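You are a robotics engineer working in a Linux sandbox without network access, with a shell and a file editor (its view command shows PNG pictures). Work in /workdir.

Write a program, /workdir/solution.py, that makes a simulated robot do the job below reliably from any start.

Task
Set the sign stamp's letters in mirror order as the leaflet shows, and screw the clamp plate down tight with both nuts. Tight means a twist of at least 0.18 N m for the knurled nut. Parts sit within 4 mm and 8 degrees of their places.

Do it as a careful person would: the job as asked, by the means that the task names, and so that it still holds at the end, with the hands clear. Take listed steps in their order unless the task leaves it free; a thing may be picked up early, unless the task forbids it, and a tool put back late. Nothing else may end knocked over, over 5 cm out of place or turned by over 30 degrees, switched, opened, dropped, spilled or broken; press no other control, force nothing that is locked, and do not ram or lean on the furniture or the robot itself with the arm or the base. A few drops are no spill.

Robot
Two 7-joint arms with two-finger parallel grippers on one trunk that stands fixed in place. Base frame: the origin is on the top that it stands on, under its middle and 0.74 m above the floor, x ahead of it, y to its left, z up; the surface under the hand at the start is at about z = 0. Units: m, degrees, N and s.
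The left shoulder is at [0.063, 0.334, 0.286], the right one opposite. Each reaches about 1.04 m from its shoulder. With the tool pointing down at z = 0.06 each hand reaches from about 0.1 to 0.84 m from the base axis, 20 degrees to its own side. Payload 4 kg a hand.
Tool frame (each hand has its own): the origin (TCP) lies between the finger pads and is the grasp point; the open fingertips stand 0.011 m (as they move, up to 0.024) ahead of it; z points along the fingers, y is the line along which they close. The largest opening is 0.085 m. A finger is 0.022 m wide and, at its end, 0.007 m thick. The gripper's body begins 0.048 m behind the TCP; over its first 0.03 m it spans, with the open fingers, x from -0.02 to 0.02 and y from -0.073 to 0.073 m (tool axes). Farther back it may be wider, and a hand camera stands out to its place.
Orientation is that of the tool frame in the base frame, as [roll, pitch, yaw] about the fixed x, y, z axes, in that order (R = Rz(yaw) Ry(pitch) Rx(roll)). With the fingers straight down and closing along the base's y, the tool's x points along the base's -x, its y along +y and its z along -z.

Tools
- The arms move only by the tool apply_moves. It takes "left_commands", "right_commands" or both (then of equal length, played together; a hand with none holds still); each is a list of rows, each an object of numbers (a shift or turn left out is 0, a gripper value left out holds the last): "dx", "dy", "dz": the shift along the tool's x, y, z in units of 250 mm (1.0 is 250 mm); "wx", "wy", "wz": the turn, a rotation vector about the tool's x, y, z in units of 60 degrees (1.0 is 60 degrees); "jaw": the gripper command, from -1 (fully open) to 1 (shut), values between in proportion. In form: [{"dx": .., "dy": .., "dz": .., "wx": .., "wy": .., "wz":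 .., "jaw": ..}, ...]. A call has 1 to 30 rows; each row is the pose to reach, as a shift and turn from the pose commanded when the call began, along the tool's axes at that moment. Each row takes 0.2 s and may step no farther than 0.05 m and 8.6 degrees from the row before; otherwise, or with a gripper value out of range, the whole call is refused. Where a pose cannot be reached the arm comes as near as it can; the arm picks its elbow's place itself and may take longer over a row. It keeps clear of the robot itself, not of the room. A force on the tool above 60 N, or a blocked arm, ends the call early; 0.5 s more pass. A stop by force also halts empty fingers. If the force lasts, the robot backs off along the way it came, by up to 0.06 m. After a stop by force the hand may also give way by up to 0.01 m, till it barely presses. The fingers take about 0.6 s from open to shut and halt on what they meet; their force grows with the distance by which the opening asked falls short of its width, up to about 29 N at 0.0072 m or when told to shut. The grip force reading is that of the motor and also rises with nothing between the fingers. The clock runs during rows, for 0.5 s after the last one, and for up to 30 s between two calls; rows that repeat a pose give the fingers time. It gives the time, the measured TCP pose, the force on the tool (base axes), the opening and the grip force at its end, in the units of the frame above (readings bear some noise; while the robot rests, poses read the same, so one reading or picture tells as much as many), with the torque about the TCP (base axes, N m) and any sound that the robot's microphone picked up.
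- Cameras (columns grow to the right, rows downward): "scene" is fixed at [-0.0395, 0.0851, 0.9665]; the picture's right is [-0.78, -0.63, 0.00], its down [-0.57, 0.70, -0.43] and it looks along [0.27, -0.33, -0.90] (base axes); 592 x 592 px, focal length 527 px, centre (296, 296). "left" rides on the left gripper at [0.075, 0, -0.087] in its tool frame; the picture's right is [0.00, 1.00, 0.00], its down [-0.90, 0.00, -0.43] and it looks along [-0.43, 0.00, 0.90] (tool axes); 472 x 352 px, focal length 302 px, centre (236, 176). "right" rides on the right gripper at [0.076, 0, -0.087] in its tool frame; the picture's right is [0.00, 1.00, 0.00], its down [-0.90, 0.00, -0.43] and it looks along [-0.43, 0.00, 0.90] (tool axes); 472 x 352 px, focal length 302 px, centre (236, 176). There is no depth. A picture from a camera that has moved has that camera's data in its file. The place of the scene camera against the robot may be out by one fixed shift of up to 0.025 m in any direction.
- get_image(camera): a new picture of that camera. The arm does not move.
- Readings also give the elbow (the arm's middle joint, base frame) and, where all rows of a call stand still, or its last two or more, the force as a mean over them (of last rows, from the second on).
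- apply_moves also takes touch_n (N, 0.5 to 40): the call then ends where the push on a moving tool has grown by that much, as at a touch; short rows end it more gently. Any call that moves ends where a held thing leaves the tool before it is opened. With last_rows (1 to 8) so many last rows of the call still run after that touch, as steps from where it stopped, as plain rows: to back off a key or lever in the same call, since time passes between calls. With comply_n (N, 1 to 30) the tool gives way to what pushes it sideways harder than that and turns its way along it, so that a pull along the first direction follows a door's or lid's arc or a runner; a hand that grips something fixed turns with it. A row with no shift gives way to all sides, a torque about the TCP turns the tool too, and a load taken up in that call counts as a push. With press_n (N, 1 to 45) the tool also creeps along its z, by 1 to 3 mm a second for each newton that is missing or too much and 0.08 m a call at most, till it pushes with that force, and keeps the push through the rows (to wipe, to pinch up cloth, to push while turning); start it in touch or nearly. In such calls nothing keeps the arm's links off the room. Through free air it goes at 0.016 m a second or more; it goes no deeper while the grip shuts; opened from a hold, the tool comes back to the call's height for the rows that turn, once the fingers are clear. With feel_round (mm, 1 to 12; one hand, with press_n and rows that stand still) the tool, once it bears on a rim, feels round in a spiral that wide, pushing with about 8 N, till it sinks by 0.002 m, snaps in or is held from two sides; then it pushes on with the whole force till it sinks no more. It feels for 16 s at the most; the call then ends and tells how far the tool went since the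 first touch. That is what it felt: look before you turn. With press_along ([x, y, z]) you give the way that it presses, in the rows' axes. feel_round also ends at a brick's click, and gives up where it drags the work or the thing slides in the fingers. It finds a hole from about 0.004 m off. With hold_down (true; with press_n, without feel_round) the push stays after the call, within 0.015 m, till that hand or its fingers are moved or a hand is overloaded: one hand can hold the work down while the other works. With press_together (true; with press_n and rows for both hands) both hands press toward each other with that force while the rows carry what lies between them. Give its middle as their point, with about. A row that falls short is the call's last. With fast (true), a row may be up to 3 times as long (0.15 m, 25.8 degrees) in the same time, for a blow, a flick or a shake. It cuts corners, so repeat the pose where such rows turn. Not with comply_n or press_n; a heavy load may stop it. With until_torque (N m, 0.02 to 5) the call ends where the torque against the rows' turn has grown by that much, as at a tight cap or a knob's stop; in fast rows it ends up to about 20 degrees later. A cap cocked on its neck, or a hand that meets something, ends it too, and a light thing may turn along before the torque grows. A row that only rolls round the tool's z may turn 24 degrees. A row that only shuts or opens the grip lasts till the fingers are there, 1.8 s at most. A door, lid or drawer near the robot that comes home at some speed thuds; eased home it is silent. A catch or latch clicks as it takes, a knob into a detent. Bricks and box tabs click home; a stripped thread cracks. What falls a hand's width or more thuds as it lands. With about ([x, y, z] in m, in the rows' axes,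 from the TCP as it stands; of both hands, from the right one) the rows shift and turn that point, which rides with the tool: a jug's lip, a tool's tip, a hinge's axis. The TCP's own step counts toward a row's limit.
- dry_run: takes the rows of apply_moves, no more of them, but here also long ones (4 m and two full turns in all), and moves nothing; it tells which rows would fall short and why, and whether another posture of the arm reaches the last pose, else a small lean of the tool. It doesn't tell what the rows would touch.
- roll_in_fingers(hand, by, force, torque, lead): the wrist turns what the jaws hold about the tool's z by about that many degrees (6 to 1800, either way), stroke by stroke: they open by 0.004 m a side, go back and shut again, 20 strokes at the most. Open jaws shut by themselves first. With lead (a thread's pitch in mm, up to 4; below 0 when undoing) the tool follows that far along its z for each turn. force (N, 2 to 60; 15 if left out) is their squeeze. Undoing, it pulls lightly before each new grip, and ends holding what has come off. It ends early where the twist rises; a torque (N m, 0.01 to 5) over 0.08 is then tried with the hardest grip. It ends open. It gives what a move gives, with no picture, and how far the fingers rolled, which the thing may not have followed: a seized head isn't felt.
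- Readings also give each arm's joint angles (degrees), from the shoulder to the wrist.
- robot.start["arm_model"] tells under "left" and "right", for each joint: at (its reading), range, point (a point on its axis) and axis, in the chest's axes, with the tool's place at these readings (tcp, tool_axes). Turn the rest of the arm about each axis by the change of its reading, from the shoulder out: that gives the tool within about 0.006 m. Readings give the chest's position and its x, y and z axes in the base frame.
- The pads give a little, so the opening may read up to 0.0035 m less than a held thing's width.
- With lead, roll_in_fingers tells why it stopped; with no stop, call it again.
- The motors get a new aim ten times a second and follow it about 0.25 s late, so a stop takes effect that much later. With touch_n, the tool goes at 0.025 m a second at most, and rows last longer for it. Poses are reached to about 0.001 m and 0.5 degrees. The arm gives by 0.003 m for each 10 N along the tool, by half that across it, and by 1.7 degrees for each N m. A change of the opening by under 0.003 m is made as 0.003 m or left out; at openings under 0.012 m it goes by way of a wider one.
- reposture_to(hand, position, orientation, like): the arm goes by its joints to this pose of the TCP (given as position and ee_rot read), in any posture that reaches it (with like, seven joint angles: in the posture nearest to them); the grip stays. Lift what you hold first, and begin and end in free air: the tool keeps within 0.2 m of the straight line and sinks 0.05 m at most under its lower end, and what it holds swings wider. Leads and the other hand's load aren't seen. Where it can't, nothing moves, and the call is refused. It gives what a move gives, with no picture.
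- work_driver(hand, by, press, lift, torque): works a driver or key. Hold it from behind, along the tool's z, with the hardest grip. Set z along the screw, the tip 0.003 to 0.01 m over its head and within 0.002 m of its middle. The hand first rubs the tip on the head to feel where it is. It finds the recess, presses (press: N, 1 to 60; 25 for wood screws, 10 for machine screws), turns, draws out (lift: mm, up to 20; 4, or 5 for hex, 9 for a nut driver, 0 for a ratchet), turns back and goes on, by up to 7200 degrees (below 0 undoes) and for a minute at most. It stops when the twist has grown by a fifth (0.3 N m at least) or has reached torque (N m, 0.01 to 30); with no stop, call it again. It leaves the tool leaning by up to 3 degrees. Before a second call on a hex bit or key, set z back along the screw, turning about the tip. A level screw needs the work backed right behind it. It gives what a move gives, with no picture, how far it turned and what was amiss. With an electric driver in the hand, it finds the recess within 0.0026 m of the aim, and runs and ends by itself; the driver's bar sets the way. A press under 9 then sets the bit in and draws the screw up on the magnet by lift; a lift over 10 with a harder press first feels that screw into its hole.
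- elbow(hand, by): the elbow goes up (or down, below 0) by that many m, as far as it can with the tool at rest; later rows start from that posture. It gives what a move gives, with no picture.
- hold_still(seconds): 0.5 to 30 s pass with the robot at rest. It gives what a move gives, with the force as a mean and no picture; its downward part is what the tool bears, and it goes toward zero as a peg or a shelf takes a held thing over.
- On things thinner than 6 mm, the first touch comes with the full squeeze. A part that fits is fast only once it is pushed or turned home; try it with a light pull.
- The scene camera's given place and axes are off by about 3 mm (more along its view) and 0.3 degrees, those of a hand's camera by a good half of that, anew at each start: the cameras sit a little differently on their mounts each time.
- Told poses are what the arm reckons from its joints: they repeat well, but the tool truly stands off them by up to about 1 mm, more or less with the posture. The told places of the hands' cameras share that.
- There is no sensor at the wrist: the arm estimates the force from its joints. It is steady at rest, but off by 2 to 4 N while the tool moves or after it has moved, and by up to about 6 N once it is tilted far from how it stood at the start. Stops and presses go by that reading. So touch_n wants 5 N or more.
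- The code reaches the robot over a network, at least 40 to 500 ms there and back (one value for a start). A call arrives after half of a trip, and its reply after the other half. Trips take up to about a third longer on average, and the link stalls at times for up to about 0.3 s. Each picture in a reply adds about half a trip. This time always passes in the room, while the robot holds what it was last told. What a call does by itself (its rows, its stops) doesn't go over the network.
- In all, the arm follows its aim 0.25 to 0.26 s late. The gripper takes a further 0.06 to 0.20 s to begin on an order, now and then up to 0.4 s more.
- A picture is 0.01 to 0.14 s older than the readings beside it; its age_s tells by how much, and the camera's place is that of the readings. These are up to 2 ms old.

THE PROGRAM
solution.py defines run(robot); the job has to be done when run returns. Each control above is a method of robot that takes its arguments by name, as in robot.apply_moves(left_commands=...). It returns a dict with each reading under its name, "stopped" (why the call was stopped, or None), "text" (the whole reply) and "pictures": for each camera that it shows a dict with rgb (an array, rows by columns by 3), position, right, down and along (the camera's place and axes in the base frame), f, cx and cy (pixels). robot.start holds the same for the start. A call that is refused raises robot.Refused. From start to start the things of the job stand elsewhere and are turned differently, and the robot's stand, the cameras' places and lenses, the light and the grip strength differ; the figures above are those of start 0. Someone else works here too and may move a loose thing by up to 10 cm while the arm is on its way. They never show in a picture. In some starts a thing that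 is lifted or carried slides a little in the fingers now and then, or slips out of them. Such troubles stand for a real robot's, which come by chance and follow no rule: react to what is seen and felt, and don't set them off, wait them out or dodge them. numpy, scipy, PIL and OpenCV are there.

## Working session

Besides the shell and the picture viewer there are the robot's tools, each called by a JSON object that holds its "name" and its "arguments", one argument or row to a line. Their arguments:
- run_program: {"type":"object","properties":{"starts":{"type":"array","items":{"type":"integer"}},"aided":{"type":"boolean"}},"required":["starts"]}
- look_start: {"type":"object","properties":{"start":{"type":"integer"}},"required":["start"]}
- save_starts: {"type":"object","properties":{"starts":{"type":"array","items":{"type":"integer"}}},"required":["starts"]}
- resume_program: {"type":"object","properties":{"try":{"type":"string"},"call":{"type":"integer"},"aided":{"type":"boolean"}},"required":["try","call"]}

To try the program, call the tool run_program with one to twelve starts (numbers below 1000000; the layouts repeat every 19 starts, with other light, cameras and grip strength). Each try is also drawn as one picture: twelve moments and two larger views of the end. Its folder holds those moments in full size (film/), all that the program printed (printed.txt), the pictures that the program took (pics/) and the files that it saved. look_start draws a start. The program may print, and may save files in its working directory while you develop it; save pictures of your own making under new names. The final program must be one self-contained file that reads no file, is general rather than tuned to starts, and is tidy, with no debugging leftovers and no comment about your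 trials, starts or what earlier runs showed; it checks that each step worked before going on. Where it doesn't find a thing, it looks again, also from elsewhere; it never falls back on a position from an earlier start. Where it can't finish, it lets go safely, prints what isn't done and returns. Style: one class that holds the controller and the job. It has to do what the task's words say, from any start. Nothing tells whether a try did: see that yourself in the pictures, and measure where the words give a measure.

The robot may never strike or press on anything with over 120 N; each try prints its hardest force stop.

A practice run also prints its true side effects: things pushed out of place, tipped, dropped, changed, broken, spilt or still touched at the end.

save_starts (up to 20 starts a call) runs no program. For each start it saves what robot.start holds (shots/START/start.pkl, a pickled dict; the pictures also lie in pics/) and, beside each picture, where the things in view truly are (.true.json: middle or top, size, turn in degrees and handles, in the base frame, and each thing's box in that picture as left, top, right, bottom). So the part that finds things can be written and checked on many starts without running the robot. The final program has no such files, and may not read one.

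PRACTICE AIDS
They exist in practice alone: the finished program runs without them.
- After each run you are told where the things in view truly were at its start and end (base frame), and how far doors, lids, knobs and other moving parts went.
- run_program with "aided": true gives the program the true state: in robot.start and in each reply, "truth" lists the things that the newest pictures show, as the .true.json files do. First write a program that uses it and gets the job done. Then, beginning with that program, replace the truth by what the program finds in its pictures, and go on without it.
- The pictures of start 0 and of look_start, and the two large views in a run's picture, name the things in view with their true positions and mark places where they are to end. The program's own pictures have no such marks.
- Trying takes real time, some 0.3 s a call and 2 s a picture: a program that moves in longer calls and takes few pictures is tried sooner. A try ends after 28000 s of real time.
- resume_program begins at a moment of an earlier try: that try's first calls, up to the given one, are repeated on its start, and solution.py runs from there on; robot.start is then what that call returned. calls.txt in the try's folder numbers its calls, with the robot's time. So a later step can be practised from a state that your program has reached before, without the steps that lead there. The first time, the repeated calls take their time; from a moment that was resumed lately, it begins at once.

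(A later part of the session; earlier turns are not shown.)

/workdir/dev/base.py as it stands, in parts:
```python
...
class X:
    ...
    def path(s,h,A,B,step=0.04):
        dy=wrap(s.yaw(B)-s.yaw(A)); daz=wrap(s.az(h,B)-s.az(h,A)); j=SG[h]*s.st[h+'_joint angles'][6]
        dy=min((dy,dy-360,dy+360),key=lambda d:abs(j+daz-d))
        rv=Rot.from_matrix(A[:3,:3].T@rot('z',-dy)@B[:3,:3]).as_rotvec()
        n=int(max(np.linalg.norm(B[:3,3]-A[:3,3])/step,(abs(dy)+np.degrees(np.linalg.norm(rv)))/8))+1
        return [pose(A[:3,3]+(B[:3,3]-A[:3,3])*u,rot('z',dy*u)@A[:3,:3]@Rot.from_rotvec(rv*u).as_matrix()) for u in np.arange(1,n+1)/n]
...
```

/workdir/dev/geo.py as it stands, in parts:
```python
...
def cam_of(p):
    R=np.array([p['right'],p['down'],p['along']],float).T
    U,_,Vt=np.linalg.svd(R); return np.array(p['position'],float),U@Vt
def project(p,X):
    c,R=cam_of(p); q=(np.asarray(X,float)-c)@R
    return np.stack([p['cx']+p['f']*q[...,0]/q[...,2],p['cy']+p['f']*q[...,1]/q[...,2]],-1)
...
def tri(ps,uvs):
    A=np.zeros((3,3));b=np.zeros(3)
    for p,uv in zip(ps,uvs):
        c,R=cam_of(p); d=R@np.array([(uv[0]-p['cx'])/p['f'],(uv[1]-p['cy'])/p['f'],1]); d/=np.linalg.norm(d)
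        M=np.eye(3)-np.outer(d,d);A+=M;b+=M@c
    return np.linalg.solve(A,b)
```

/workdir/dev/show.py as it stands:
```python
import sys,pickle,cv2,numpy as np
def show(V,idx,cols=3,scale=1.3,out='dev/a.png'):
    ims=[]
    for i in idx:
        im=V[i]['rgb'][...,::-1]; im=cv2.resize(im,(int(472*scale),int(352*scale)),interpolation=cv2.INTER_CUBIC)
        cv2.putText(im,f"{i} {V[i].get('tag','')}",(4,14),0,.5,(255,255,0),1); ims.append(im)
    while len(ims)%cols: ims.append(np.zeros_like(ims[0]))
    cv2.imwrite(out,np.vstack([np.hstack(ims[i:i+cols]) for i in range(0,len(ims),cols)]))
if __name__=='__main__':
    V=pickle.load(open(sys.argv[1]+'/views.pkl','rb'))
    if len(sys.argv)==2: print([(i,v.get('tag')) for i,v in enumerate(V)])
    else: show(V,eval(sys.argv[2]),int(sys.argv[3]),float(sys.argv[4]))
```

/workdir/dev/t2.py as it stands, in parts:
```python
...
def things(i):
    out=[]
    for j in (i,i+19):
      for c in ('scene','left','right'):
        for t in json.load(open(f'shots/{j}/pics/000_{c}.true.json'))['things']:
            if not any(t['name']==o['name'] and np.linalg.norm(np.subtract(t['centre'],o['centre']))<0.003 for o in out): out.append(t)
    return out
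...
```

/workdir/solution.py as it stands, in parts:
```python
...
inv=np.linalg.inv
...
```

```bash
cd /workdir; sed -E 's/row ([0-9]+), [0-9, ]+/row \1.. /; s/.right hand would fall short.://' runs/011_start0/printed.txt | cut -c1-210
```

```text
dt 10.3 maxdq 196 [-38.   3.   0. 104.   0.  72. -52.] [ 0.6 -0.1  5.7 -0.  -0.4 -0.   5.3] [ 0.4  0.1 -0.4] [-0.1 -0.   0.2] None
dt 16.8 maxdq 314 [ 13.  -1.   0. 129.   0.  51. 167.] [ 1.3 -0.   7.6 -0.1 -0.1  0.2  6.4] [-0.5 -0.1 -0.2] [-0.1  0.1  0.1] None
dt 12.9 maxdq 246 [ 13.  -1.   0. 129.   0.  51. -73.] [-2.4  0.2  4.  -0.2 -0.2  0.2  6.7] [ 0.  -0.   0.3] [-0.1 -0.2 -0.2] None
dt 6.8 maxdq 113 [ 13.  -1.   0. 129.   0.  51.  47.] [-2.3  0.1  4.  -0.1 -0.1  0.2  6.3] [-0.  -0.2  0. ] [0.1 0.  0. ] None
dt 2.7 maxdq 47 [ 57.  27.   0. 110.   0.  43.  33.] [-3.7  0.1 -0.2 -0.4  0.1  0.2  3.3] [ 1.1 -0.2  0. ] [-0.  -0.   0.2] None
dt 4.7 maxdq 76 [ 68.  46.   0.  72.   0.  62. 112.] [-2.5  0.2  0.2 -0.3 -0.2  0.2  2.8] [-0.1 -0.2  0.6] [ 0.1  0.1 -0. ] None
dt 0.9 maxdq 3 [ 68.  47.   0.  69.   0.  63. 115.] [-2.9  0.1 -0.6 -0.2  0.5  0.2  2.1] [-0.2 -0.  -0.1] [0.  0.  0.2] None
dt 0.9 maxdq 3 [ 69.  48.   0.  69.   0.  64. 114.] [-2.8  0.1 -0.6 -0.2  0.5  0.2  1.9] [0.3 0.2 0.4] [0.  0.  0.3] None
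dt 14.5 maxdq 277 [  61.   36.    0.  103.   15.   68. -160.] [-1.6 -0.2  2.6 -0.   0.4 -1.1  3.6] [-0.3  0.1 -0.1] [ 0.1 -0.2  0.1] None
dt 8.6 maxdq 153 [  9.  31.   0. 126.  -7.  63.  -4.] [-3.1  0.2  1.5 -0.2  2.7  0.4  2.2] [ 0.4 -0.4  0. ] [-0.2 -0.1  0.3] None
dt 5.4 maxdq 86 [ 86.  25.   0. 145.  82.  40.  15.] [-5.4  0.3  0.7 -0.4  5.4 -1.   0.3] [0.8 0.  0.1] [ 0.2 -0.2  0.2] None
dt 5.2 maxdq 88 [ 68.  23.   0. 117.   0.  39. -68.] [-3.7  0.1  0.5 -0.2 -0.3  0.2  4.4] [ 0.  -0.1 -0.1] [-0.1  0.  -0.1] None
mast x=.2-.006i yaw 180 z 0.04 { "row 23.. (row 23: the arm would meet the robot's body; short by 0.005 m and 0.0 degrees; no clear posture reaches the last pose from here)"}
dt 1.0 maxdq 4 [ 68.  23.   0. 117.   0.  39. -68.] [-3.7  0.1  0.5 -0.2 -0.3  0.2  4.4] [-0.2  0.1  0.1] [-0.1  0.  -0.1] None
mast x=.2-.006i yaw 180 z 0.12 { "row 27.. (row 27: the arm would meet the robot's body; short by 0.009 m and 0.0 degrees; no clear posture reaches the last pose from here; it does with the tool turned by [-30.
dt 5.3 maxdq 94 [  68.   23.    0.  117.    0.   39. -158.] [-1.9 -0.   2.6 -0.  -1.2 -0.1  5.3] [ 0.2 -0.1  0.2] [ 0.3 -0.  -0.1] None
mast x=.2-.006i yaw 90 z 0.04 { "row 16.. (row 16: the arm would meet the robot's body; short by 0.007 m and 0.0 degrees; no clear posture reaches the last pose from here)"}
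dt 0.9 maxdq 5 [  68.   23.    0.  117.    0.   39. -158.] [-1.9 -0.   2.6 -0.  -1.2 -0.1  5.3] [ 0.2 -0.1  0.2] [ 0.3 -0.  -0.1] None
mast x=.2-.006i yaw 90 z 0.12 { "row 21.. (row 21: the arm would meet the robot's body; short by 0.005 m and 0.0 degrees; no clear posture reaches the last pose from here)"}
dt 14.4 maxdq 265 [ 68.  23.   0. 117.   0.  39. 112.] [-5.1 -0.  -1.2 -0.   0.7 -0.2  3.4] [-0.3 -0.4  0.1] [-0.2 -0.   0.1] None
mast x=.2-.006i yaw 0 z 0.04 { "row 17.. (row 17: the arm would meet the robot's body; short by 0.008 m and 0.0 degrees; no clear posture reaches the last pose from here)"}
dt 1.0 maxdq 5 [ 68.  23.   0. 117.   0.  39. 112.] [-5.1 -0.  -1.2 -0.   0.7 -0.2  3.4] [-0.3 -0.4  0.1] [-0.2 -0.   0.1] None
mast x=.2-.006i yaw 0 z 0.12 { "row 20.. (row 20: the arm would meet the robot's body; short by 0.005 m and 0.0 degrees; no clear posture reaches the last pose from here; it does with the tool turned by [-30.0,
dt 5.4 maxdq 93 [ 68.  23.   0. 117.   0.  39.  22.] [-5.1  0.2 -1.2 -0.3  0.5  0.3  3.8] [-0.2 -0.2 -0.1] [ 0.2 -0.1 -0.1] None
mast x=.2-.006i yaw -90 z 0.04 { "row 16.. (row 16: the arm would meet the robot's body; short by 0.007 m and 0.0 degrees; no clear posture reaches the last pose from here)"}
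dt 0.9 maxdq 5 [ 68.  23.   0. 117.   0.  39.  22.] [-5.1  0.2 -1.2 -0.3  0.5  0.3  3.8] [-0.2 -0.1 -0.1] [ 0.2 -0.1 -0.1] None
mast x=.2-.006i yaw -90 z 0.12 { "row 21.. (row 21: the arm would meet the robot's body; short by 0.005 m and 0.0 degrees; no clear posture reaches the last pose from here)"}
dt 6.7 maxdq 119 [ 93.  37.   0.  91.   0.  52. -93.] [-2.6  0.1  0.6 -0.4 -0.4  0.4  3.4] [-0.2  0.   0.1] [-0.2  0.  -0. ] None
base y=.17+.004i yaw 180 { "row 10.. (row 10: the arm would meet the robot's body; short by 0.007 m and 0.0 degrees; no clear posture reaches the last pose from here)"}
mast y=.17-.005i yaw 180 { "row 20.. (row 20: the arm would meet the robot's body; short by 0.003 m and 0.0 degrees; no clear posture reaches the last pose from here; it does with the tool turned by [-30.0, 0.0
mast x=0 y=.17-.005i yaw 180 { "row 13.. (row 13: the arm would meet the robot's body; short by 0.006 m and 0.0 degrees; no clear posture reaches the last pose from here)"}
dt 10.0 maxdq 177 [93. 37.  0. 91.  0. 52. 87.] [-5.4  0.2 -3.7 -0.3  2.8  0.1  0.6] [-0.1 -0.1  0.1] [0.  0.  0.2] None
base y=.17+.004i yaw 0 { "row 10.. (row 10: the arm would meet the robot's body; short by 0.006 m and 0.0 degrees; no clear posture reaches the last pose from here)"}
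mast y=.17-.005i yaw 0 { "row 20.. (row 20: the arm would meet the robot's body; short by 0.003 m and 0.0 degrees; no clear posture reaches the last pose from here; it does with the tool turned by [-30.0, 0.0, 
mast x=0 y=.17-.005i yaw 0 { "row 13.. (row 13: the arm would meet the robot's body; short by 0.006 m and 0.0 degrees; no clear posture reaches the last pose from here)"}
dt 5.7 maxdq 91 [93. 37.  0. 91.  0. 52. -3.] [-3.5  0.  -0.4 -0.1 -0.1 -0.1  3.5] [0.3 0.2 0.3] [ 0.3  0.1 -0.2] None
base y=.17+.004i yaw -90 { "row 4.. (row 4: the arm would meet the robot's body; short by 0.005 m and 0.0 degrees; no clear posture reaches the last pose from he"}
mast y=.17-.005i yaw -90 { "row 22.. (row 22: the arm would meet the robot's body; short by 0.004 m and 0.0 degrees; no clear posture reaches the last pose from here)"}
mast x=0 y=.17-.005i yaw -90 { "row 20.. (row 20: the arm would meet the robot's body; short by 0.003 m and 0.0 degrees; no clear posture reaches the last pose from here)"}
```

```bash
cd /workdir; python - <<'E'
import sys; sys.path.insert(0,'dev')
from geo import *
np.set_printoptions(precision=3,suppress=True)
V=pickle.load(open('runs/005_start0/views.pkl','rb'))
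def px(i,u,v):
    k=i-39; return ((u-566*(k%3))/1.2,(v-422*(k//3))/1.2)
for name,pts in {'front top corner A':[(39,257,180),(40,814,158),(41,1387,13)],'front top corner B':[(39,309,160),(40,795,202),(41,1368,52)],'pole foot':[(39,306,220),(40,877,208),(41,1441,62)],'disc':[(39,282,158),(40,853,152)]}.items():
    ps=[V[p[0]] for p in pts]; X=tri(ps,[px(*p) for p in pts]); print(name,X,[ (project(p,X)-px(*q)).round(1) for p,q in zip(ps,pts)])
for z in (.15,.3,.45): print(z,[project(V[i],[x,0,z]).round()*1.2+[566*((i-39)%3),422*((i-39)//3)] for i in(40,41) for x in(0,-.04)])
import glob,json,collections
D=collections.defaultdict(set)
for s in range(39):
    for f in glob.glob(f'shots/{s}/pics/*.true.json'):
        for t in json.load(open(f)) if isinstance(json.load(open(f)),list) else json.load(open(f))['things']:
            if not any(k in t['name'] for k in('stamp','nut','bed','plate')): D[s%19].add((t['name'],tuple(t['centre']),tuple(t['size']),t['yaw']))
for s in sorted(D):
    print(s,[(n[:14],c[:2],round(z[2],2)) + ((z[:2],y) if 'leaf' in n and z[2]>.2 else ()) for n,c,z,y in sorted(D[s]) if z[2]>0.025])
E
```

```text
front top corner A [0.042 0.012 0.043] [array([  6.8, -17.4]), array([ 3.6, 12.5]), array([-0.1,  6. ])]
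front top corner B [ 0.099 -0.018  0.136] [array([-2.2, 13.4]), array([ -3.8, -13. ]), array([-1.3,  0.9])]
pole foot [-0.002  0.     0.102] [array([0.1, 1.4]), array([-0.1,  0.5]), array([-0.5, -1.6])]
disc [-0.007 -0.002  0.   ] [array([ 0.6, -1.8]), array([0.5, 1.8])]
0.15 [array([893.6, 242.4]), array([928.4, 250.8]), array([1452.4,   96. ]), array([1482.4,  100.8])]
0.3 [array([993.2, 433.2]), array([1036.4,  428.4]), array([1502.8,  231.6]), array([1534.,  228.])]
0.45 [array([1358. , 1138.8]), array([1382. ,  993.6]), array([1573.6,  420. ]), array([1603.6,  402. ])]
1 [('leaflet', (0.615, 0.16), 0.27, (0.42, 0.193), -90.0)]
3 [('leaflet', (0.566, -0.008), 0.27, (0.42, 0.193), -90.0)]
4 [('leaflet', (0.605, -0.031), 0.27, (0.42, 0.193), -89.0)]
7 [('leaflet', (0.619, 0.034), 0.27, (0.42, 0.193), -90.0)]
8 [('leaflet', (0.563, 0.14), 0.27, (0.42, 0.193), -92.0)]
12 [('leaflet', (0.61, 0.194), 0.27, (0.42, 0.193), -92.0)]
17 [('leaflet', (0.615, -0.04), 0.27, (0.42, 0.193), -90.0)]
```

```bash
cd /workdir; python - <<'E'
import sys; sys.path.insert(0,'dev')
from geo import *
np.set_printoptions(precision=3,suppress=True)
V=pickle.load(open('runs/005_start0/views.pkl','rb'))
def px(i,u,v):
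    k=i-39; return ((u-566*(k%3))/1.2,(v-422*(k//3))/1.2)
for name,pts in {'A':[(39,257,180),(40,795,202),(41,1368,52)],'B':[(39,309,160),(40,814,158),(41,1387,13)]}.items():
    ps=[V[p[0]] for p in pts]; X=tri(ps,[px(*p) for p in pts]); print(name,X,[ (project(p,X)-px(*q)).round(1) for p,q in zip(ps,pts)])
# pole line from image lines
L={39:((306,220),(390,420)),40:((877,208),(1000,345)),41:((1441,62),(1565,265)),42:((305,490),(422,840))}
for z in(.1,.2,.3,.4,.5):
    A=[];b=[]
    for i,(a,c) in L.items():
        p=V[i];o,R=cam_of(p); d=[R@np.array([(u-236)/p['f'],(v-176)/p['f'],1]) for u,v in(px(i,*a),px(i,*c))]; n=np.cross(*d);n/=np.linalg.norm(n); A.append(n[:2]);b.append(n@o-n[2]*z)
    print(z,np.linalg.lstsq(np.array(A),np.array(b),rcond=None)[:2])
V3=pickle.load(open('runs/003_start0/views.pkl','rb')); print(len(V3))
E
ls runs/003_start0/pics | head -20; cat > dev/m.py <<'E'
import sys,cv2,numpy as np
fs=sys.argv[3:]; cols=int(sys.argv[1]); s=float(sys.argv[2])
ims=[cv2.resize(cv2.imread(f),None,fx=s,fy=s,interpolation=cv2.INTER_AREA if s<1 else cv2.INTER_CUBIC) for f in fs]
H=max(i.shape[0] for i in ims);W=max(i.shape[1] for i in ims)
ims=[cv2.copyMakeBorder(i,0,H-i.shape[0],0,W-i.shape[1],0) for i in ims]
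while len(ims)%cols: ims.append(ims[0]*0)
cv2.imwrite('dev/a.png',np.vstack([np.hstack(ims[i:i+cols]) for i in range(0,len(ims),cols)]))
E
python dev/m.py 4 0.72 shots/{1,3,5,8,12,17,9,31}/pics/000_scene.png
```

```text
A [0.071 0.021 0.091] [array([-0.3, -1.2]), array([ 0.4, -1.2]), array([0.4, 2.1])]
B [ 0.073 -0.026  0.094] [array([ 0.2, -3.3]), array([ 2.2, -0.1]), array([-0.4,  3.1])]
0.1 (array([-0., -0.]), array([0.]))
0.2 (array([-0.031,  0.   ]), array([0.]))
0.3 (array([-0.062,  0.   ]), array([0.]))
0.4 (array([-0.092,  0.001]), array([0.]))
0.5 (array([-0.123,  0.001]), array([0.]))
12
000_left.json
000_left.png
000_right.json
000_right.png
000_scene.json
000_scene.png
006_right.json
006_right.png
009_right.json
009_right.png
011_right.json
011_right.png
014_right.json
014_right.png
016_right.json
016_right.png
018_right.json
018_right.png
021_right.json
021_right.png
```

View /workdir/dev/a.png

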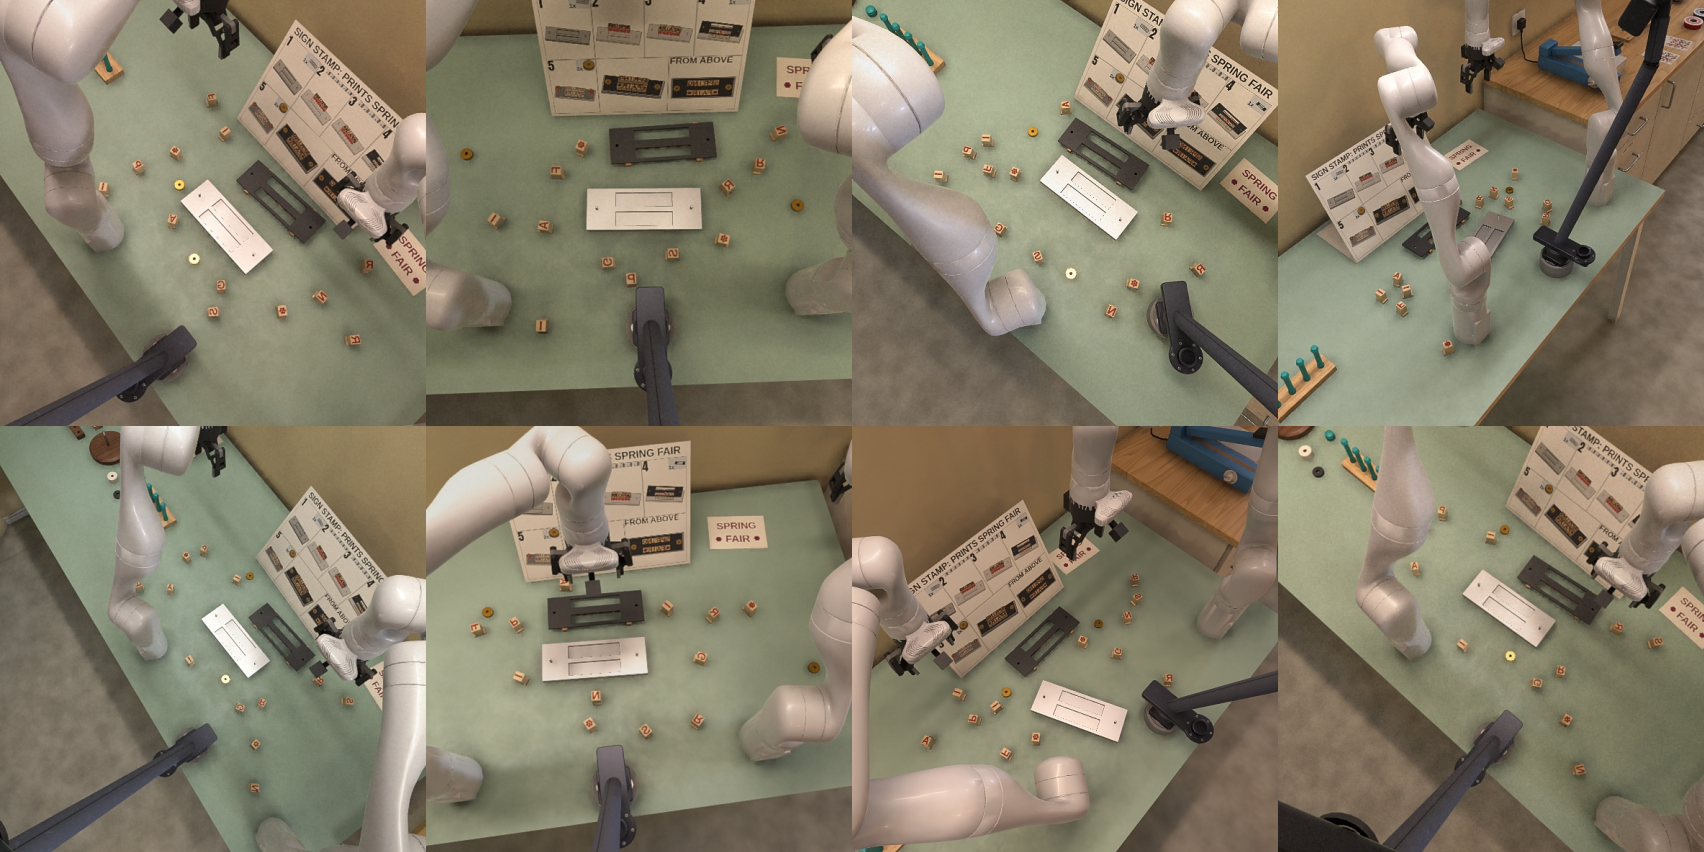

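```bash
cd /workdir; cat > src/00_head.py <<'E'
"""Sets the letters of a sign stamp in mirror order and screws the clamp plate down with both nuts.

Lengths are in metres and angles in degrees. A pose is a 4 x 4 matrix. The frame of a part has its
origin in the middle of its underside; on the bed and on a stamp, x runs along the row of letters
and y towards their heads.
"""
import itertools
from types import SimpleNamespace

import cv2
import numpy as np
from numpy.linalg import inv, norm
from scipy import ndimage
from scipy.optimize import least_squares, linear_sum_assignment
from scipy.spatial.transform import Rotation


def turn(axis, degrees):
    """Poses that turn about the x, y or z axis."""
    angle = np.radians(np.asarray(degrees, float))
    i, j = {"x": (1, 2), "y": (2, 0), "z": (0, 1)}[axis]
    pose = np.tile(np.eye(4), angle.shape + (1, 1))
    pose[..., i, i] = pose[..., j, j] = np.cos(angle)
    pose[..., j, i], pose[..., i, j] = np.sin(angle), -np.sin(angle)
    return pose


def shift(x=0.0, y=0.0, z=0.0):
    pose = np.eye(4)
    pose[:3, 3] = x, y, z
    return pose


def flat(x, y, yaw, z=0.0):
    return shift(x, y, z) @ turn("z", yaw)


def from_vector(vector):
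    """The pose with this shift and this rotation vector."""
    pose = shift(*vector[:3])
    pose[:3, :3] = Rotation.from_rotvec(np.radians(vector[3:])).as_matrix()
    return pose


def to_vector(pose):
    spin = np.degrees(Rotation.from_matrix(pose[..., :3, :3]).as_rotvec())
    return np.concatenate([pose[..., :3, 3], spin], axis=-1)


def carry(pose, points):
    """Points given in the frame of a pose (or of many), told in the frame around it."""
    return np.asarray(points, float) @ np.swapaxes(pose[..., :3, :3], -1, -2) + pose[..., None, :3, 3]


def yaw_of(pose):
    return np.degrees(np.arctan2(pose[1, 0], pose[0, 0]))


def lean_of(pose):
    """How far the z axis stands off the vertical."""
    return np.degrees(np.arccos(np.clip(pose[2, 2], -1, 1)))


def apart(first, second):
    """The level distance between two poses."""
    return norm(first[:2, 3] - second[:2, 3])


def wrap(degrees):
    return (degrees + 180) % 360 - 180


def box(x, y, z):
    """A box from its three spans, as its pose and its half sizes."""
    spans = np.array([x, y, z], float)
    return shift(*spans.mean(axis=1)), abs(spans[:, 1] - spans[:, 0]) / 2


# What the leaflet shows, from left to right as seen from above; the upper row comes first.
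ROWS = ((0.021, ("G", "N", "I", "R", "P", "S")), (-0.021, ("daisy", "R", "I", "A", "F", "daisy")))
SAME_UPSIDE_DOWN = ("I", "N", "daisy")

# The parts.
STAMP_WIDTH, STAMP_DEPTH, STAMP_BODY, STAMP_TOP = 0.0196, 0.022, 0.035, 0.037
FOOT_DEPTH, FOOT_TOP = 0.030, 0.007
BED_LENGTH, BED_WIDTH, BED_TOP = 0.244, 0.090, 0.0184
POCKET_LENGTH, POCKET_WIDTH, POCKET_FLOOR, PITCH = 0.1214, 0.031, 0.012, 0.020
STUD_X, STUD_RADIUS, STUD_TOP = 0.100, 0.003, 0.037
PLATE_LENGTH, PLATE_WIDTH, PLATE_THICK = 0.232, 0.082, 0.006
WINDOW_LENGTH, WINDOW_WIDTH, HOLE_RADIUS = 0.126, 0.024, 0.0035
PLATE_ON_REST, PLATE_ON_BED = 0.014, POCKET_FLOOR + FOOT_TOP
NUT_RADIUS, NUT_THICK, NUT_BORE, THREAD_PITCH_MM = 0.013, 0.010, 0.003, 1.0
LEAFLET_WIDTH, LEAFLET_LENGTH, LEAFLET_LEAN = 0.42, 0.297, 27.0


def block(length, width, bottom, top, x=0.0, y=0.0):
    return box((x - length / 2, x + length / 2), (y - width / 2, y + width / 2), (bottom, top))


SOLIDS = {
    "stamp": [block(STAMP_WIDTH, FOOT_DEPTH, 0, FOOT_TOP), block(STAMP_WIDTH, STAMP_DEPTH, 0, STAMP_TOP)],
    "nut": [(turn("z", a) @ shift(z=NUT_THICK / 2), np.array([0.012, 0.005, NUT_THICK / 2])) for a in (0, 45, 90, 135)],
    "bed": [block(BED_LENGTH, BED_WIDTH, 0, BED_TOP)] + [block(0.006, 0.006, 0, STUD_TOP, x) for x in (-STUD_X, STUD_X)],
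    "plate": [block(PLATE_LENGTH, PLATE_WIDTH, 0, PLATE_THICK)],
    "rest": [block(0.012, 0.09, 0, PLATE_ON_REST, x) for x in (-0.078, 0.078)] + [block(0.168, 0.014, 0, PLATE_ON_REST)],
    "leaflet": [(turn("x", -LEAFLET_LEAN) @ shift(0, 0.04, LEAFLET_LENGTH / 2),
                 np.array([LEAFLET_WIDTH / 2, 0.04, LEAFLET_LENGTH / 2]))],
}

# The robot.
SIDE = {"left": 1.0, "right": -1.0}
SHOULDER = {hand: np.array([0.06, 0.33 * side, 0.286]) for hand, side in SIDE.items()}
UPPER_ARM, FOREARM, WRIST_TO_TCP, FULL_OPENING = 0.4208, 0.3143, 0.3095, 0.085
WRIST_REACH, ROLL_RANGE = (0.252, 0.722), 176.0
MAST_BOX = box((-0.09, 0.073), (-0.025, 0.025), (0.06, 0.096))
MAST_RODS = [((0, 0, -0.03), (0, 0, 0.02), 0.05), ((0, 0, 0.02), (0, 0, 0.1), 0.033), ((0, 0, 0.1), (-0.185, 0, 0.7), 0.02)]
DOWN = turn("x", 180)  # the tool points down, with its camera on the +x side
MAP_CORNER, MAP_SHAPE, MAP_CELL = np.array([-0.15, -0.75, 0.0]), (90, 150, 32), 0.01
E
cat > src/10_control.py <<'E'


class SignStamp:
    """Drives both arms, finds the parts with the hand cameras and does the job."""

    def __init__(self, robot):
        self.robot = robot
        self.state = robot.start
        self.random = np.random.default_rng(0)
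        self.mount = {hand: np.eye(4) for hand in SIDE}  # from each camera's told pose to its true one
        self.table_tint = {}
        self.things = []
        self.bed = self.plate = self.leaflet = None
        self.held = {hand: None for hand in SIDE}  # the thing in each hand; its grip is its pose in the tool frame
        self.seen_free = np.zeros(MAP_SHAPE, bool)
        self.explained = np.zeros(MAP_SHAPE[:2], bool)
        self.clutter = None
        self.idle = set()

    # ---------------------------------------------------------------- control

    def tool(self, hand):
        pose = shift(*self.state[hand + "_position"])
        pose[:3, :3] = Rotation.from_euler("xyz", self.state[hand + "_ee_rot"], degrees=True).as_matrix()
        return pose

    def opening(self, hand):
        return self.state[hand + "_gripper_width"]

    def rows(self, hand, poses):
        steps = to_vector(inv(self.tool(hand)) @ np.asarray(poses)) / ([0.25] * 3 + [60] * 3)
        return [dict(zip(("dx", "dy", "dz", "wx", "wy", "wz"), step.tolist())) for step in steps]

    def play(self, hand, poses, opening=None, **options):
        """Runs the tool through poses; gives the reason if it did not get to the last."""
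        self.idle.discard(hand)
        for first in range(0, len(poses), 30):
            rows = self.rows(hand, poses[first:first + 30])
            if opening is not None:
                rows = [dict(row, jaw=float(np.clip(1 - 2 * opening / FULL_OPENING, -1, 1))) for row in rows]
            self.state = self.robot.apply_moves(**{hand + "_commands": rows}, **options)
            if self.state["stopped"]:
                return self.state["stopped"]
            if any("out of reach" in key for key in self.state):
                return "out of reach"
        return None

    @staticmethod
    def line(start, goal, stride):
        vector = to_vector(inv(start) @ goal)
        count = int(max(norm(vector[:3]) / stride, norm(vector[3:]) / 7)) + 1
        return np.array([start @ from_vector(vector * (k + 1) / count) for k in range(count)])

    def straight(self, hand, goal, stride=0.025, **options):
        return self.play(hand, self.line(self.tool(hand), goal, stride), **options)

    def lift(self, hand, height, **options):
        return self.straight(hand, shift(z=height) @ self.tool(hand), **options)

    def set_jaw(self, hand, opening):
        self.play(hand, [self.tool(hand)], opening)

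    def can_follow(self, hand, poses):
        """Asks the robot whether its arm gets through these poses."""
        picks = np.unique(np.linspace(0, len(poses) - 1, 30).round().astype(int))
        try:
            reply = self.robot.dry_run(**{hand + "_commands": self.rows(hand, np.asarray(poses)[picks])})
        except self.robot.Refused:
            return False
        return not any("fall short" in key for key in reply)

    def raise_elbow(self, hand):
        """Undoes the sideways drift of the elbow, with the tool staying where it is."""
        pose = self.tool(hand)
        try:
            self.state = self.robot.reposture_to(
                hand=hand, position=self.state[hand + "_position"], orientation=self.state[hand + "_ee_rot"],
                like=self.joints_for(hand, pose).tolist())
        except self.robot.Refused:
            pass
E
cat > src/20_plan.py <<'E'

    # ---------------------------------------------------------------- reach and clearance

    @staticmethod
    def joints_for(hand, pose):
        """The joint angles that give a tool pose with the elbow straight up."""
        mirror = np.diag([1, SIDE[hand], 1, 1])
        pose = mirror @ pose @ mirror
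        x, y, z = pose[:3, 3] - WRIST_TO_TCP * pose[:3, 2] - SHOULDER["left"]
        bend = np.arccos(np.clip((x * x + y * y + z * z - UPPER_ARM ** 2 - FOREARM ** 2) / (2 * UPPER_ARM * FOREARM), -1, 1))
        pitch = np.arctan2(np.hypot(x, y), z) - np.arctan2(FOREARM * np.sin(bend), UPPER_ARM + FOREARM * np.cos(bend))
        swing, pitch, bend = np.degrees([np.arctan2(y, x), pitch, bend])
        wrist = turn("y", -pitch - bend) @ turn("z", -swing) @ pose @ turn("z", 180)
        twist = (np.degrees(np.arctan2(wrist[1, 2], wrist[0, 2])) + 90) % 180 - 90
        wrist = turn("z", -twist) @ wrist
        nod, roll = np.degrees([np.arctan2(wrist[0, 2], wrist[2, 2]), np.arctan2(wrist[1, 0], wrist[1, 1])])
        return np.array([-swing, pitch, 0, bend, twist, nod, roll])

    @staticmethod
    def to_polar(hand, pose):
        """A tool pose as the wrist's bearing and distance from the arm's base, the height, the roll and two leans."""
        x, y, _ = pose[:3, 3] - WRIST_TO_TCP * pose[:3, 2] - SHOULDER[hand]
        bearing = np.degrees(np.arctan2(y, x))
        local = turn("z", -bearing) @ pose @ DOWN
        axis = np.cross([0, 0, 1], local[:3, 2])
        lean = axis / max(norm(axis), 1e-9) * lean_of(local)
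        roll = yaw_of(from_vector(np.r_[0, 0, 0, -lean]) @ local)
        return np.array([bearing, np.hypot(x, y), pose[2, 3], roll, lean[0], lean[1]])

    @staticmethod
    def from_polar(hand, polar):
        bearing, radius, height, roll = np.moveaxis(np.atleast_2d(polar)[:, :4], 1, 0)
        lean = np.tile(np.eye(4), (len(roll), 1, 1))
        lean[:, :3, :3] = Rotation.from_rotvec(np.radians(np.c_[np.atleast_2d(polar)[:, 4:], 0 * roll])).as_matrix()
        swing = turn("z", bearing)
        poses = swing @ lean @ turn("z", roll) @ DOWN
        poses[:, :3, 3] = SHOULDER[hand] + radius[:, None] * swing[:, :3, 0] + WRIST_TO_TCP * poses[:, :3, 2]
        poses[:, 2, 3] = height
        return poses

    @staticmethod
    def in_reach(hand, poses):
        distance = norm(poses[:, :3, 3] - WRIST_TO_TCP * poses[:, :3, 2] - SHOULDER[hand], axis=1)
        return bool(np.all((distance > WRIST_REACH[0]) & (distance < WRIST_REACH[1])))

    def attainable(self, hand, poses):
        """Whether the arm's joints allow a short straight move through these poses."""
        if not self.in_reach(hand, poses):
            return False
        joints = self.joints_for(hand, poses[-1])
        return abs(joints[0]) < 150 and abs(joints[5]) < 112 and abs(self.to_polar(hand, poses[-1])[3]) < ROLL_RANGE

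    @staticmethod
    def fingertip(opening):
        """How far the fingertips stand ahead of the TCP."""
        return 0.011 + np.sqrt(0.057 ** 2 - (min(opening, FULL_OPENING) / 2 - 0.0046) ** 2) - 0.043

    def hand_balls(self, opening):
        """Balls (x, y, z, radius) in the tool frame that together cover the hand."""
        tip, inner = self.fingertip(opening), opening / 2
        balls = [(0, 0, -0.066, 0.024), (0, 0, -0.1, 0.04), (0, 0, -0.13, 0.042), (0.05, 0, -0.115, 0.018), (0.079, 0, -0.1, 0.023)]
        balls += [(0, 0, z, 0.048) for z in (-0.17, -0.21, -0.25, -0.29)]
        balls += [(0.056, y, -0.17, 0.027) for y in (-0.026, 0, 0.026)]
        for side in (-1, 1):
            balls += [(x, side * (inner + 0.0035), tip - 0.004, 0.004) for x in (-0.007, 0, 0.007)]
            balls += [(x, side * (inner + 0.005), tip - z, 0.006) for x in (-0.005, 0.005) for z in (0.013, 0.024)]
            balls += [(x, side * (inner + 0.009), tip - 0.037, 0.01) for x in (-0.005, 0.005)]
            balls += [(x, side * (inner + 0.018), tip - 0.055, 0.014) for x in (-0.006, 0.006)]
            balls += [(0, side * (0.4 * inner + 0.04), -0.062, 0.016), (0, side * 0.052, -0.088, 0.016)]
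        return np.array(balls)

    @staticmethod
    def load_balls(kind, grip):
        if kind == "stamp":
            balls = [(x, y, 0.005, 0.006) for x in (-0.005, 0.005) for y in (-0.01, 0.01)] + [(0, 0, z, 0.013) for z in (0.015, 0.026)]
        elif kind == "nut":
            balls = [(0.008 * np.cos(a), 0.008 * np.sin(a), 0.005, 0.005) for a in np.arange(6) * np.pi / 3]
        else:
            balls = [(x, y, 0.008, 0.008) for x in np.linspace(-0.108, 0.108, 12) for y in (-0.033, -0.011, 0.011, 0.033)]
        balls = np.array(balls)
        return np.c_[carry(grip, balls[:, :3]), balls[:, 3]]

    def solids(self, ignore=()):
        """The boxes of all things that are neither held nor to be ignored."""
        skipped = [id(thing) for thing in (*ignore, *self.held.values())]
        return [(thing.pose @ pose, half) for thing in self.things if id(thing) not in skipped for pose, half in SOLIDS[thing.kind]]

    def rods(self, hand):
        """The mast, both arm bases and the other arm, as rods with round ends."""
        rods = list(MAST_RODS)
        for shoulder in SHOULDER.values():
            rods += [(shoulder * [1, 1, 0], shoulder, 0.054), (shoulder - [0, 0, 0.02], shoulder, 0.08)]
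        other = self.other(hand)
        if other in self.idle:
            pose, elbow = self.tool(other), self.state[other + "_elbow"]
            wrist = pose[:3, 3] - WRIST_TO_TCP * pose[:3, 2]
            rods += [(SHOULDER[other], elbow, 0.065), (elbow, wrist, 0.065), (wrist, pose[:3, 3] - 0.06 * pose[:3, 2], 0.095)]
        return rods

    @staticmethod
    def other(hand):
        return "left" if hand == "right" else "right"

    def gaps(self, hand, poses, balls, ignore=()):
        """For each tool pose, the least gap between the balls and everything known to stand about.

        Unrecognised clutter is known only by a generous hull, so a slight overlap with it still counts as a small gap.
        """
        points, radii = carry(np.asarray(poses), balls[:, :3]), balls[:, 3]
        low, high = points.min(axis=(0, 1)) - 0.09, points.max(axis=(0, 1)) + 0.09
        gap = np.minimum(points[..., 2] - radii + 0.012, 0.04)
        for pose, half in self.solids(ignore) + [MAST_BOX]:
            if norm(np.clip(pose[:3, 3], low, high) - pose[:3, 3]) < norm(half):
                beyond = abs((points - pose[:3, 3]) @ pose[:3, :3]) - half
                gap = np.minimum(gap, norm(np.maximum(beyond, 0), axis=-1) + np.minimum(beyond.max(axis=-1), 0) - radii)
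        for start, end, radius in self.rods(hand):
            offset, axis = points - start, np.subtract(end, start)
            along = np.clip(offset @ axis / (axis @ axis), 0, 1)
            gap = np.minimum(gap, norm(offset - along[..., None] * axis, axis=-1) - radius - radii)
        if self.clutter is not None:
            cells = np.moveaxis((points - MAP_CORNER) / MAP_CELL - 0.5, -1, 0)
            free = ndimage.map_coordinates(self.clutter, cells, order=1, mode="nearest") - radii
            gap = np.minimum(gap, np.maximum(free, 0.003 + 0.06 * free))
        return gap.min(axis=1)

    # ---------------------------------------------------------------- travel

    def sweep(self, hand, stops):
        """Poses, one a row, that swing about the arm's base through stops in polar form."""
        poses = []
        for start, end in zip(stops, stops[1:]):
            probe = self.from_polar(hand, np.linspace(start, end, 9))
            steps = to_vector(inv(probe[:-1]) @ probe[1:])
            count = int(8 * max(norm(steps[:, :3], axis=1).max() / 0.044, norm(steps[:, 3:], axis=1).max() / 8.0)) + 1
            poses.extend(self.from_polar(hand, np.linspace(start, end, count + 1)[1:]))
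        return np.array(poses)

    def routes(self, hand, goal, opening):
        """Ways to the goal that keep the hand and its load clear, the shorter and safer first."""
        here, load = self.tool(hand), self.held[hand]
        start, end = self.to_polar(hand, here), self.to_polar(hand, goal)
        wound = -SIDE[hand] * self.state[hand + "_joint angles"][6]
        if abs(start[3]) > 140 and abs(wound) > 60 and start[3] * wound < 0:
            start[3] += 360 * np.sign(wound)
        balls = np.vstack([self.hand_balls(width) for width in {self.opening(hand), opening or self.opening(hand)}]
                          + ([self.load_balls(load.kind, load.grip)] if load else []))
        wanted = min(0.011, self.gaps(hand, [here, goal], balls).min() - 0.002)
        detours = [[start, end]]
        for size in np.linspace(0.15, 1, 90):
            vias = np.array([start, end]) + np.sort(self.random.uniform(-0.6, 0.6, 2)).clip(0)[::-1, None] * np.array([end - start, start - end])
            vias += size * self.random.uniform(-1, 1, (2, 6)) * [18, 0.14, 0, 50, 0, 0]
            vias[:, 2] += size * self.random.uniform(0, 0.25)
            vias[:, 3] = vias[:, 3].clip(-ROLL_RANGE, ROLL_RANGE)
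            vias[:, 4:] *= self.random.uniform(1 - size, 1)
            detours.append([start, *vias, end])
        tight = []
        for stops in detours:
            poses = self.sweep(hand, stops)
            if self.in_reach(hand, poses[len(poses) // 8:]):
                halfway = (poses + np.concatenate([[here], poses[:-1]])) / 2
                gap = self.gaps(hand, np.concatenate([poses, halfway]), balls).min()
                if gap >= wanted:
                    yield poses
                elif gap > min(0.002, wanted):
                    tight.append((gap, poses))
        yield from (poses for _, poses in sorted(tight, key=lambda way: -way[0]))

    def travel(self, hand, goal, opening=None, onward=None):
        """Takes the hand through free air to the goal, provided that it could go straight on from there to onward."""
        if self.other(hand) not in self.idle:
            self.park(self.other(hand))
        return self.fly(hand, goal, opening, onward)

    def fly(self, hand, goal, opening=None, onward=None):
        for attempt in range(2):
            if attempt or abs(self.state[hand + "_joint angles"][2]) > 55:
                self.raise_elbow(hand)
            for poses in itertools.islice(self.routes(hand, goal, opening), 2):
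                if self.can_follow(hand, poses if onward is None else [*poses, onward]):
                    return self.play(hand, poses, opening) is None
        return False

    def park(self, hand):
        """Stands a hand high on its own side, out of the other's way."""
        roll = np.clip(self.to_polar(hand, self.tool(hand))[3], -100, 100)
        for bearing in (42, 60, 20):
            if self.fly(hand, self.from_polar(hand, [SIDE[hand] * bearing, 0.3, 0.32, roll, 0, 0])[0]):
                break
        self.idle.add(hand)
E
cat > dev/build.sh <<'E'
#!/bin/bash
# build.sh [debug-file] : solution.py = src + optional debug tail
cd /workdir; cat src/[0-9]*.py > dev/job.py; cat dev/job.py "$@" > solution.py; python -m py_compile solution.py
E
chmod +x dev/build.sh
cat > dev/collect.py <<'E'


import pickle,time
class Dev(SignStamp):
    def pic(s,h,tag):
        r=s.robot.get_image(camera=h); p=dict(r['pictures'][h]); p.update(tag=tag,hand=h,truth=r.get('truth'),state={k:v for k,v in s.state.items() if k not in('pictures','truth','text','arm_model')}); s.pics.append(p)
        for t in r.get('truth') or []:
            k=(t['name'],tuple(t['centre']))
            if k in s.known: continue
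            s.known[k]=t; n=t['name']; x,y,z=t['centre']
            kind='stamp' if 'stamp' in n else 'nut' if n=='knurled nut' else 'bed' if n=='type bed' else 'plate' if n=='clamp plate' else 'leaflet' if n=='leaflet' and t['size'][0]>.4 else None
            if kind: s.things.append(SimpleNamespace(kind=kind,name=n,pose=flat(x,y,t['yaw'],.014 if kind=='plate' else 0)@shift(y=-.0965 if kind=='leaflet' else 0)))
            else: s.things.append(SimpleNamespace(kind='rest',name=n,pose=flat(x,y,t['yaw'],t['foot_top_z'][1]-.014))) if 'rest' in n or 'peg' in n else None
    def go(s,h,T,tag,**o):
        t=s.state['t'];c=time.process_time(); ok=s.travel(h,T,**o); e=to_vector(inv(T)@s.tool(h))
        s.log.append('%s %s %s dt %.1f cpu %.2f err %s j %s'%(tag,h,ok,s.state['t']-t,time.process_time()-c,(e*[1e3,1e3,1e3,1,1,1]).round(1),np.round(s.state[h+'_joint angles'])))
        if ok: s.pic(h,tag)
        return ok
def run(robot):
    s=Dev(robot); s.pics=[]; s.known={}; s.log=[]
    try:
        for h in ('left','right'):
            g=SIDE[h]
            for b,r in ((-72,.22),(-45,.36),(-15,.36),(25,.28),(75,.18)):
                s.go(h,s.from_polar(h,[g*b,r,.3,0,0,0])[0]@shift(z=-WRIST_TO_TCP)@turn('y',12)@shift(z=WRIST_TO_TCP),'survey',opening=.085)
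        bed=[t for t in s.things if t.kind=='bed'][0]
        for h in ('right','left'):
            T=shift(*bed.pose[:2,3],.17)@DOWN; p=s.to_polar(h,T)
            for roll in (-120,0,120): p[3]=roll; s.go(h,s.from_polar(h,p)[0],'calib')
            for t in s.things:
                if t.kind not in('stamp','nut','plate'): continue
                if getattr(t,'done',0): continue
                for spin in (0,180):
                    G=t.pose@turn('z',spin)@shift(.002,0,.041 if t.kind=='stamp' else .026)@DOWN; H=shift(z=.06+.04*(t.kind=='plate'))@G; w=.043 if t.kind=='stamp' else .085 if t.kind=='plate' else .05
                    P=s.line(H,G,.01)
                    if s.attainable(h,P) and s.gaps(h,P,s.hand_balls(w),[t]).min()>.002 and s.go(h,H,t.name,opening=w,onward=G): t.done=1; break
        print([t.name for t in s.things if t.kind in('stamp','nut','plate') and not getattr(t,'done',0)])
    finally:
        pickle.dump(s.pics,open('views.pkl','wb')); open('log.txt','w').write('\n'.join(s.log))
E
dev/build.sh dev/collect.py
```

```text
(no output)
```

{"name": "run_program", "arguments": {
  "starts": [1],
  "aided": true
}}

```text
start 1: the program ran to its end; ended at 145 s after 120 calls; force stops 0; side effects: none; picture: runs/012_start1/film.png
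truly, at the start (base frame, m): type bed middle [0.301, 0.153, 0.018], turned -88.0 degrees; letter s stamp middle [0.144, 0.01, 0.019], turned 55.0 degrees; letter p stamp middle [0.225, 0.414, 0.019], turned -96.0 degrees; letter r stamp middle [0.498, -0.137, 0.019], turned -48.0 degrees; letter i stamp middle [0.459, 0.349, 0.019], turned -88.0 degrees; letter n stamp middle [0.36, -0.121, 0.019], turned -171.0 degrees; letter g stamp middle [0.196, 0.046, 0.019], turned -34.0 degrees; daisy stamp middle [0.323, 0.385, 0.019], turned -161.0 degrees; letter f stamp middle [0.496, 0.45, 0.019], turned 66.0 degrees; letter a stamp middle [0.206, 0.244, 0.019], turned 127.0 degrees; letter i stamp middle [0.123, 0.419, 0.019], turned 134.0 degrees; letter r stamp middle [0.352, -0.237, 0.019], turned -123.0 degrees; daisy stamp middle [0.268, -0.088, 0.019], turned -32.0 degrees; clamp plate middle [0.449, 0.117, 0.017], turned -85.0 degrees; knurled nut middle [0.279, 0.313, 0.005], turned -111.0 degrees; knurled nut middle [0.189, 0.138, 0.005], turned -32.0 degrees
truly, at the end (base frame, m): type bed middle [0.301, 0.153, 0.018], turned -88.0 degrees; letter s stamp middle [0.144, 0.01, 0.019], turned 55.0 degrees; letter p stamp middle [0.225, 0.414, 0.019], turned -96.0 degrees; letter r stamp middle [0.498, -0.137, 0.019], turned -48.0 degrees; letter i stamp middle [0.459, 0.349, 0.019], turned -88.0 degrees; letter n stamp middle [0.36, -0.121, 0.019], turned -171.0 degrees; letter g stamp middle [0.196, 0.046, 0.019], turned -34.0 degrees; daisy stamp middle [0.323, 0.385, 0.019], turned -161.0 degrees; letter f stamp middle [0.496, 0.45, 0.019], turned 66.0 degrees; letter a stamp middle [0.206, 0.244, 0.019], turned 127.0 degrees; letter i stamp middle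 [0.123, 0.419, 0.019], turned 134.0 degrees; letter r stamp middle [0.352, -0.237, 0.019], turned -123.0 degrees; daisy stamp middle [0.268, -0.088, 0.019], turned -32.0 degrees; clamp plate middle [0.449, 0.117, 0.017], turned -85.0 degrees; knurled nut middle [0.279, 0.313, 0.005], turned -111.0 degrees; knurled nut middle [0.189, 0.138, 0.005], turned -32.0 degrees
['letter p stamp', 'letter a stamp', 'letter i stamp']
```

```bash
cd /workdir; d=$(ls -d runs/* | tail -1); cat $d/log.txt; python dev/show.py $d "range(16)" 4 0.9
```

```text
survey left False dt 8.4 cpu 0.04 err [-215.4 -387.1  -90.2  -11.2   -8.1  107.5] j [ -10.   11.    1.   86.   -0.   83. -170.]
survey left False dt 1.7 cpu 0.02 err [-186.3 -320.   -83.9  -14.1   -5.7  134.3] j [ -10.   11.    1.   86.   -0.   83. -170.]
survey left False dt 1.8 cpu 0.02 err [ -59.3 -164.8  -56.9  -17.2   -2.1  164.1] j [ -10.   11.    1.   86.   -0.   83. -170.]
survey left True dt 5.3 cpu 0.01 err [ 0.5 -0.3  0.7  0.  -0.1  0. ] j [-24.  -2.   2. 110.   0.  60.   0.]
survey left True dt 2.9 cpu 0.01 err [-1.  -1.  -0.3 -0.3  0.2  0. ] j [-49. -19.  18. 122.   8.  64. -11.]
survey right True dt 6.6 cpu 0.02 err [-0.5 -0.4 -1.6 -0.4 -0.1  0.1] j [ 18. -15. -40. 116. -13.  64.  18.]
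survey right True dt 3.1 cpu 0.01 err [-0.7 -1.4  1.4  0.4 -0.2 -0.1] j [ 12.  12. -39.  98.   9.  61.  -8.]
survey right True dt 3.2 cpu 0.01 err [ 1.  -0.9  1.3  0.5  0.1 -0.1] j [ -6.  10. -25.  98.   5.  61.  -4.]
survey right True dt 2.6 cpu 0.01 err [-1.2  1.3 -2.1 -0.1  0.1  0.1] j [-29.  -3.  -4. 110.  -0.  60.   0.]
survey right True dt 2.9 cpu 0.01 err [-1.6 -0.8 -0.3 -0.1  0.1  0.1] j [-53. -19.  15. 122.   7.  64. -11.]
calib right True dt 8.0 cpu 0.01 err [ 2.5 -0.5 -1.5  0.1  0.   0.1] j [  51.   40.  -21.   78.   15.   65. -131.]
calib right True dt 4.4 cpu 0.01 err [ 0.  -0.4  0.1 -0.1 -0.   0.1] j [ 38.  47. -50.  77.  36.  72. -26.]
calib right True dt 5.1 cpu 0.01 err [ 0.7  0.8  1.  -0.1  0.2 -0.2] j [ 32.  59. -74.  77.  56.  84.  82.]
letter s stamp right True dt 8.6 cpu 0.02 err [-0.4  0.9 -0.2  0.2  0.3 -0.1] j [ 97.  26.  28. 122. -20.  36.   1.]
letter r stamp right True dt 4.0 cpu 0.01 err [ 0.2 -0.6 -0.6 -0.4  0.1 -0.1] j [ 55.  46.  53.  98. -41.  59. -36.]
letter n stamp right True dt 8.5 cpu 0.03 err [ 0.6  0.4 -0.1 -0.2 -0.   0.2] j [ 30.  26.  -7. 119.   5.  36. 149.]
letter g stamp right False dt 1.7 cpu 0.05 err [ 2.253e+02  4.760e+01  0.000e+00 -0.000e+00 -1.000e-01  1.372e+02] j [ 32.  26.  -4. 119.   3.  36. 151.]
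letter g stamp right True dt 2.6 cpu 0.01 err [ 0.1 -1.  -0.4 -0.  -0.   0.2] j [ 77.  29.   9. 113.  -7.  39.  82.]
letter a stamp right False dt 2.2 cpu 0.05 err [ 1.484e+02  1.286e+02 -8.000e-01 -2.000e-01 -1.000e-01  1.611e+02] j [ 69.  29.  -2. 112.   2.  39.  74.]
letter r stamp right False dt 1.8 cpu 0.06 err [-1.534e+02  2.871e+02 -7.000e-01 -1.000e-01  1.000e-01  9.110e+01] j [ 69.  29.  -2. 112.   1.  39.  74.]
letter r stamp right True dt 3.7 cpu 0.01 err [ 0.1 -0.1 -0.4  0.2  0.5  0.2] j [ 34.  21.  22. 130. -15.  32.  56.]
daisy stamp right True dt 3.5 cpu 0.01 err [-0.2  0.5  1.6 -0.5  0.4 -0.1] j [ 85.  27.  48. 128. -32.  38. -46.]
clamp plate right True dt 2.6 cpu 0.01 err [-0.2 -0.3  0.4 -0.2  0.2  0.2] j [  73.   55.   56.   68.  -44.   78. -106.]
knurled nut right True dt 8.7 cpu 0.02 err [ 1.5  0.4 -0.9 -0.1  0.1  0.3] j [ 63.  66. -29.  40.  27.  78. -13.]
knurled nut right True dt 3.8 cpu 0.01 err [ 0.7  0.3  0.2  0.3 -0.3  0.1] j [  70.   38.   -7.   97.    6.   45. -111.]
calib left True dt 13.1 cpu 0.02 err [-0.8 -0.6  1.9 -0.6 -0.1 -0.2] j [  7.  14. -35. 123.  12.  47. 107.]
calib left True dt 4.2 cpu 0.01 err [ 0.  -0.1  0.6 -0.1  0.2  0. ] j [ 24.  11. -13. 124.   3.  45.  -4.]
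calib left True dt 4.4 cpu 0.01 err [ 0.2  0.2  0.3  0.1 -0.1  0.1] j [  40.   10.    5.  124.   -1.   45. -118.]
letter i stamp left True dt 5.6 cpu 0.02 err [0.1 0.1 0.2 0.  0.1 0. ] j [-23.  32. -28. 112.  22.  42.  70.]
daisy stamp left True dt 3.2 cpu 0.01 err [-0.2  0.7 -0.6  0.  -0.4  0.2] j [-53.  26. -52. 135.  37.  34. 132.]
letter f stamp left False dt 3.8 cpu 0.05 err [-132.2 -133.5   -0.2   -0.3   -0.2 -132.8] j [-14.  17.  -2. 136.   1.  27. 172.]
letter f stamp left True dt 2.6 cpu 0.01 err [-0.6 -0.4 -0.6  0.1 -0.  -0.2] j [-13.  34.   4. 102.  -3.  44. 132.]
```

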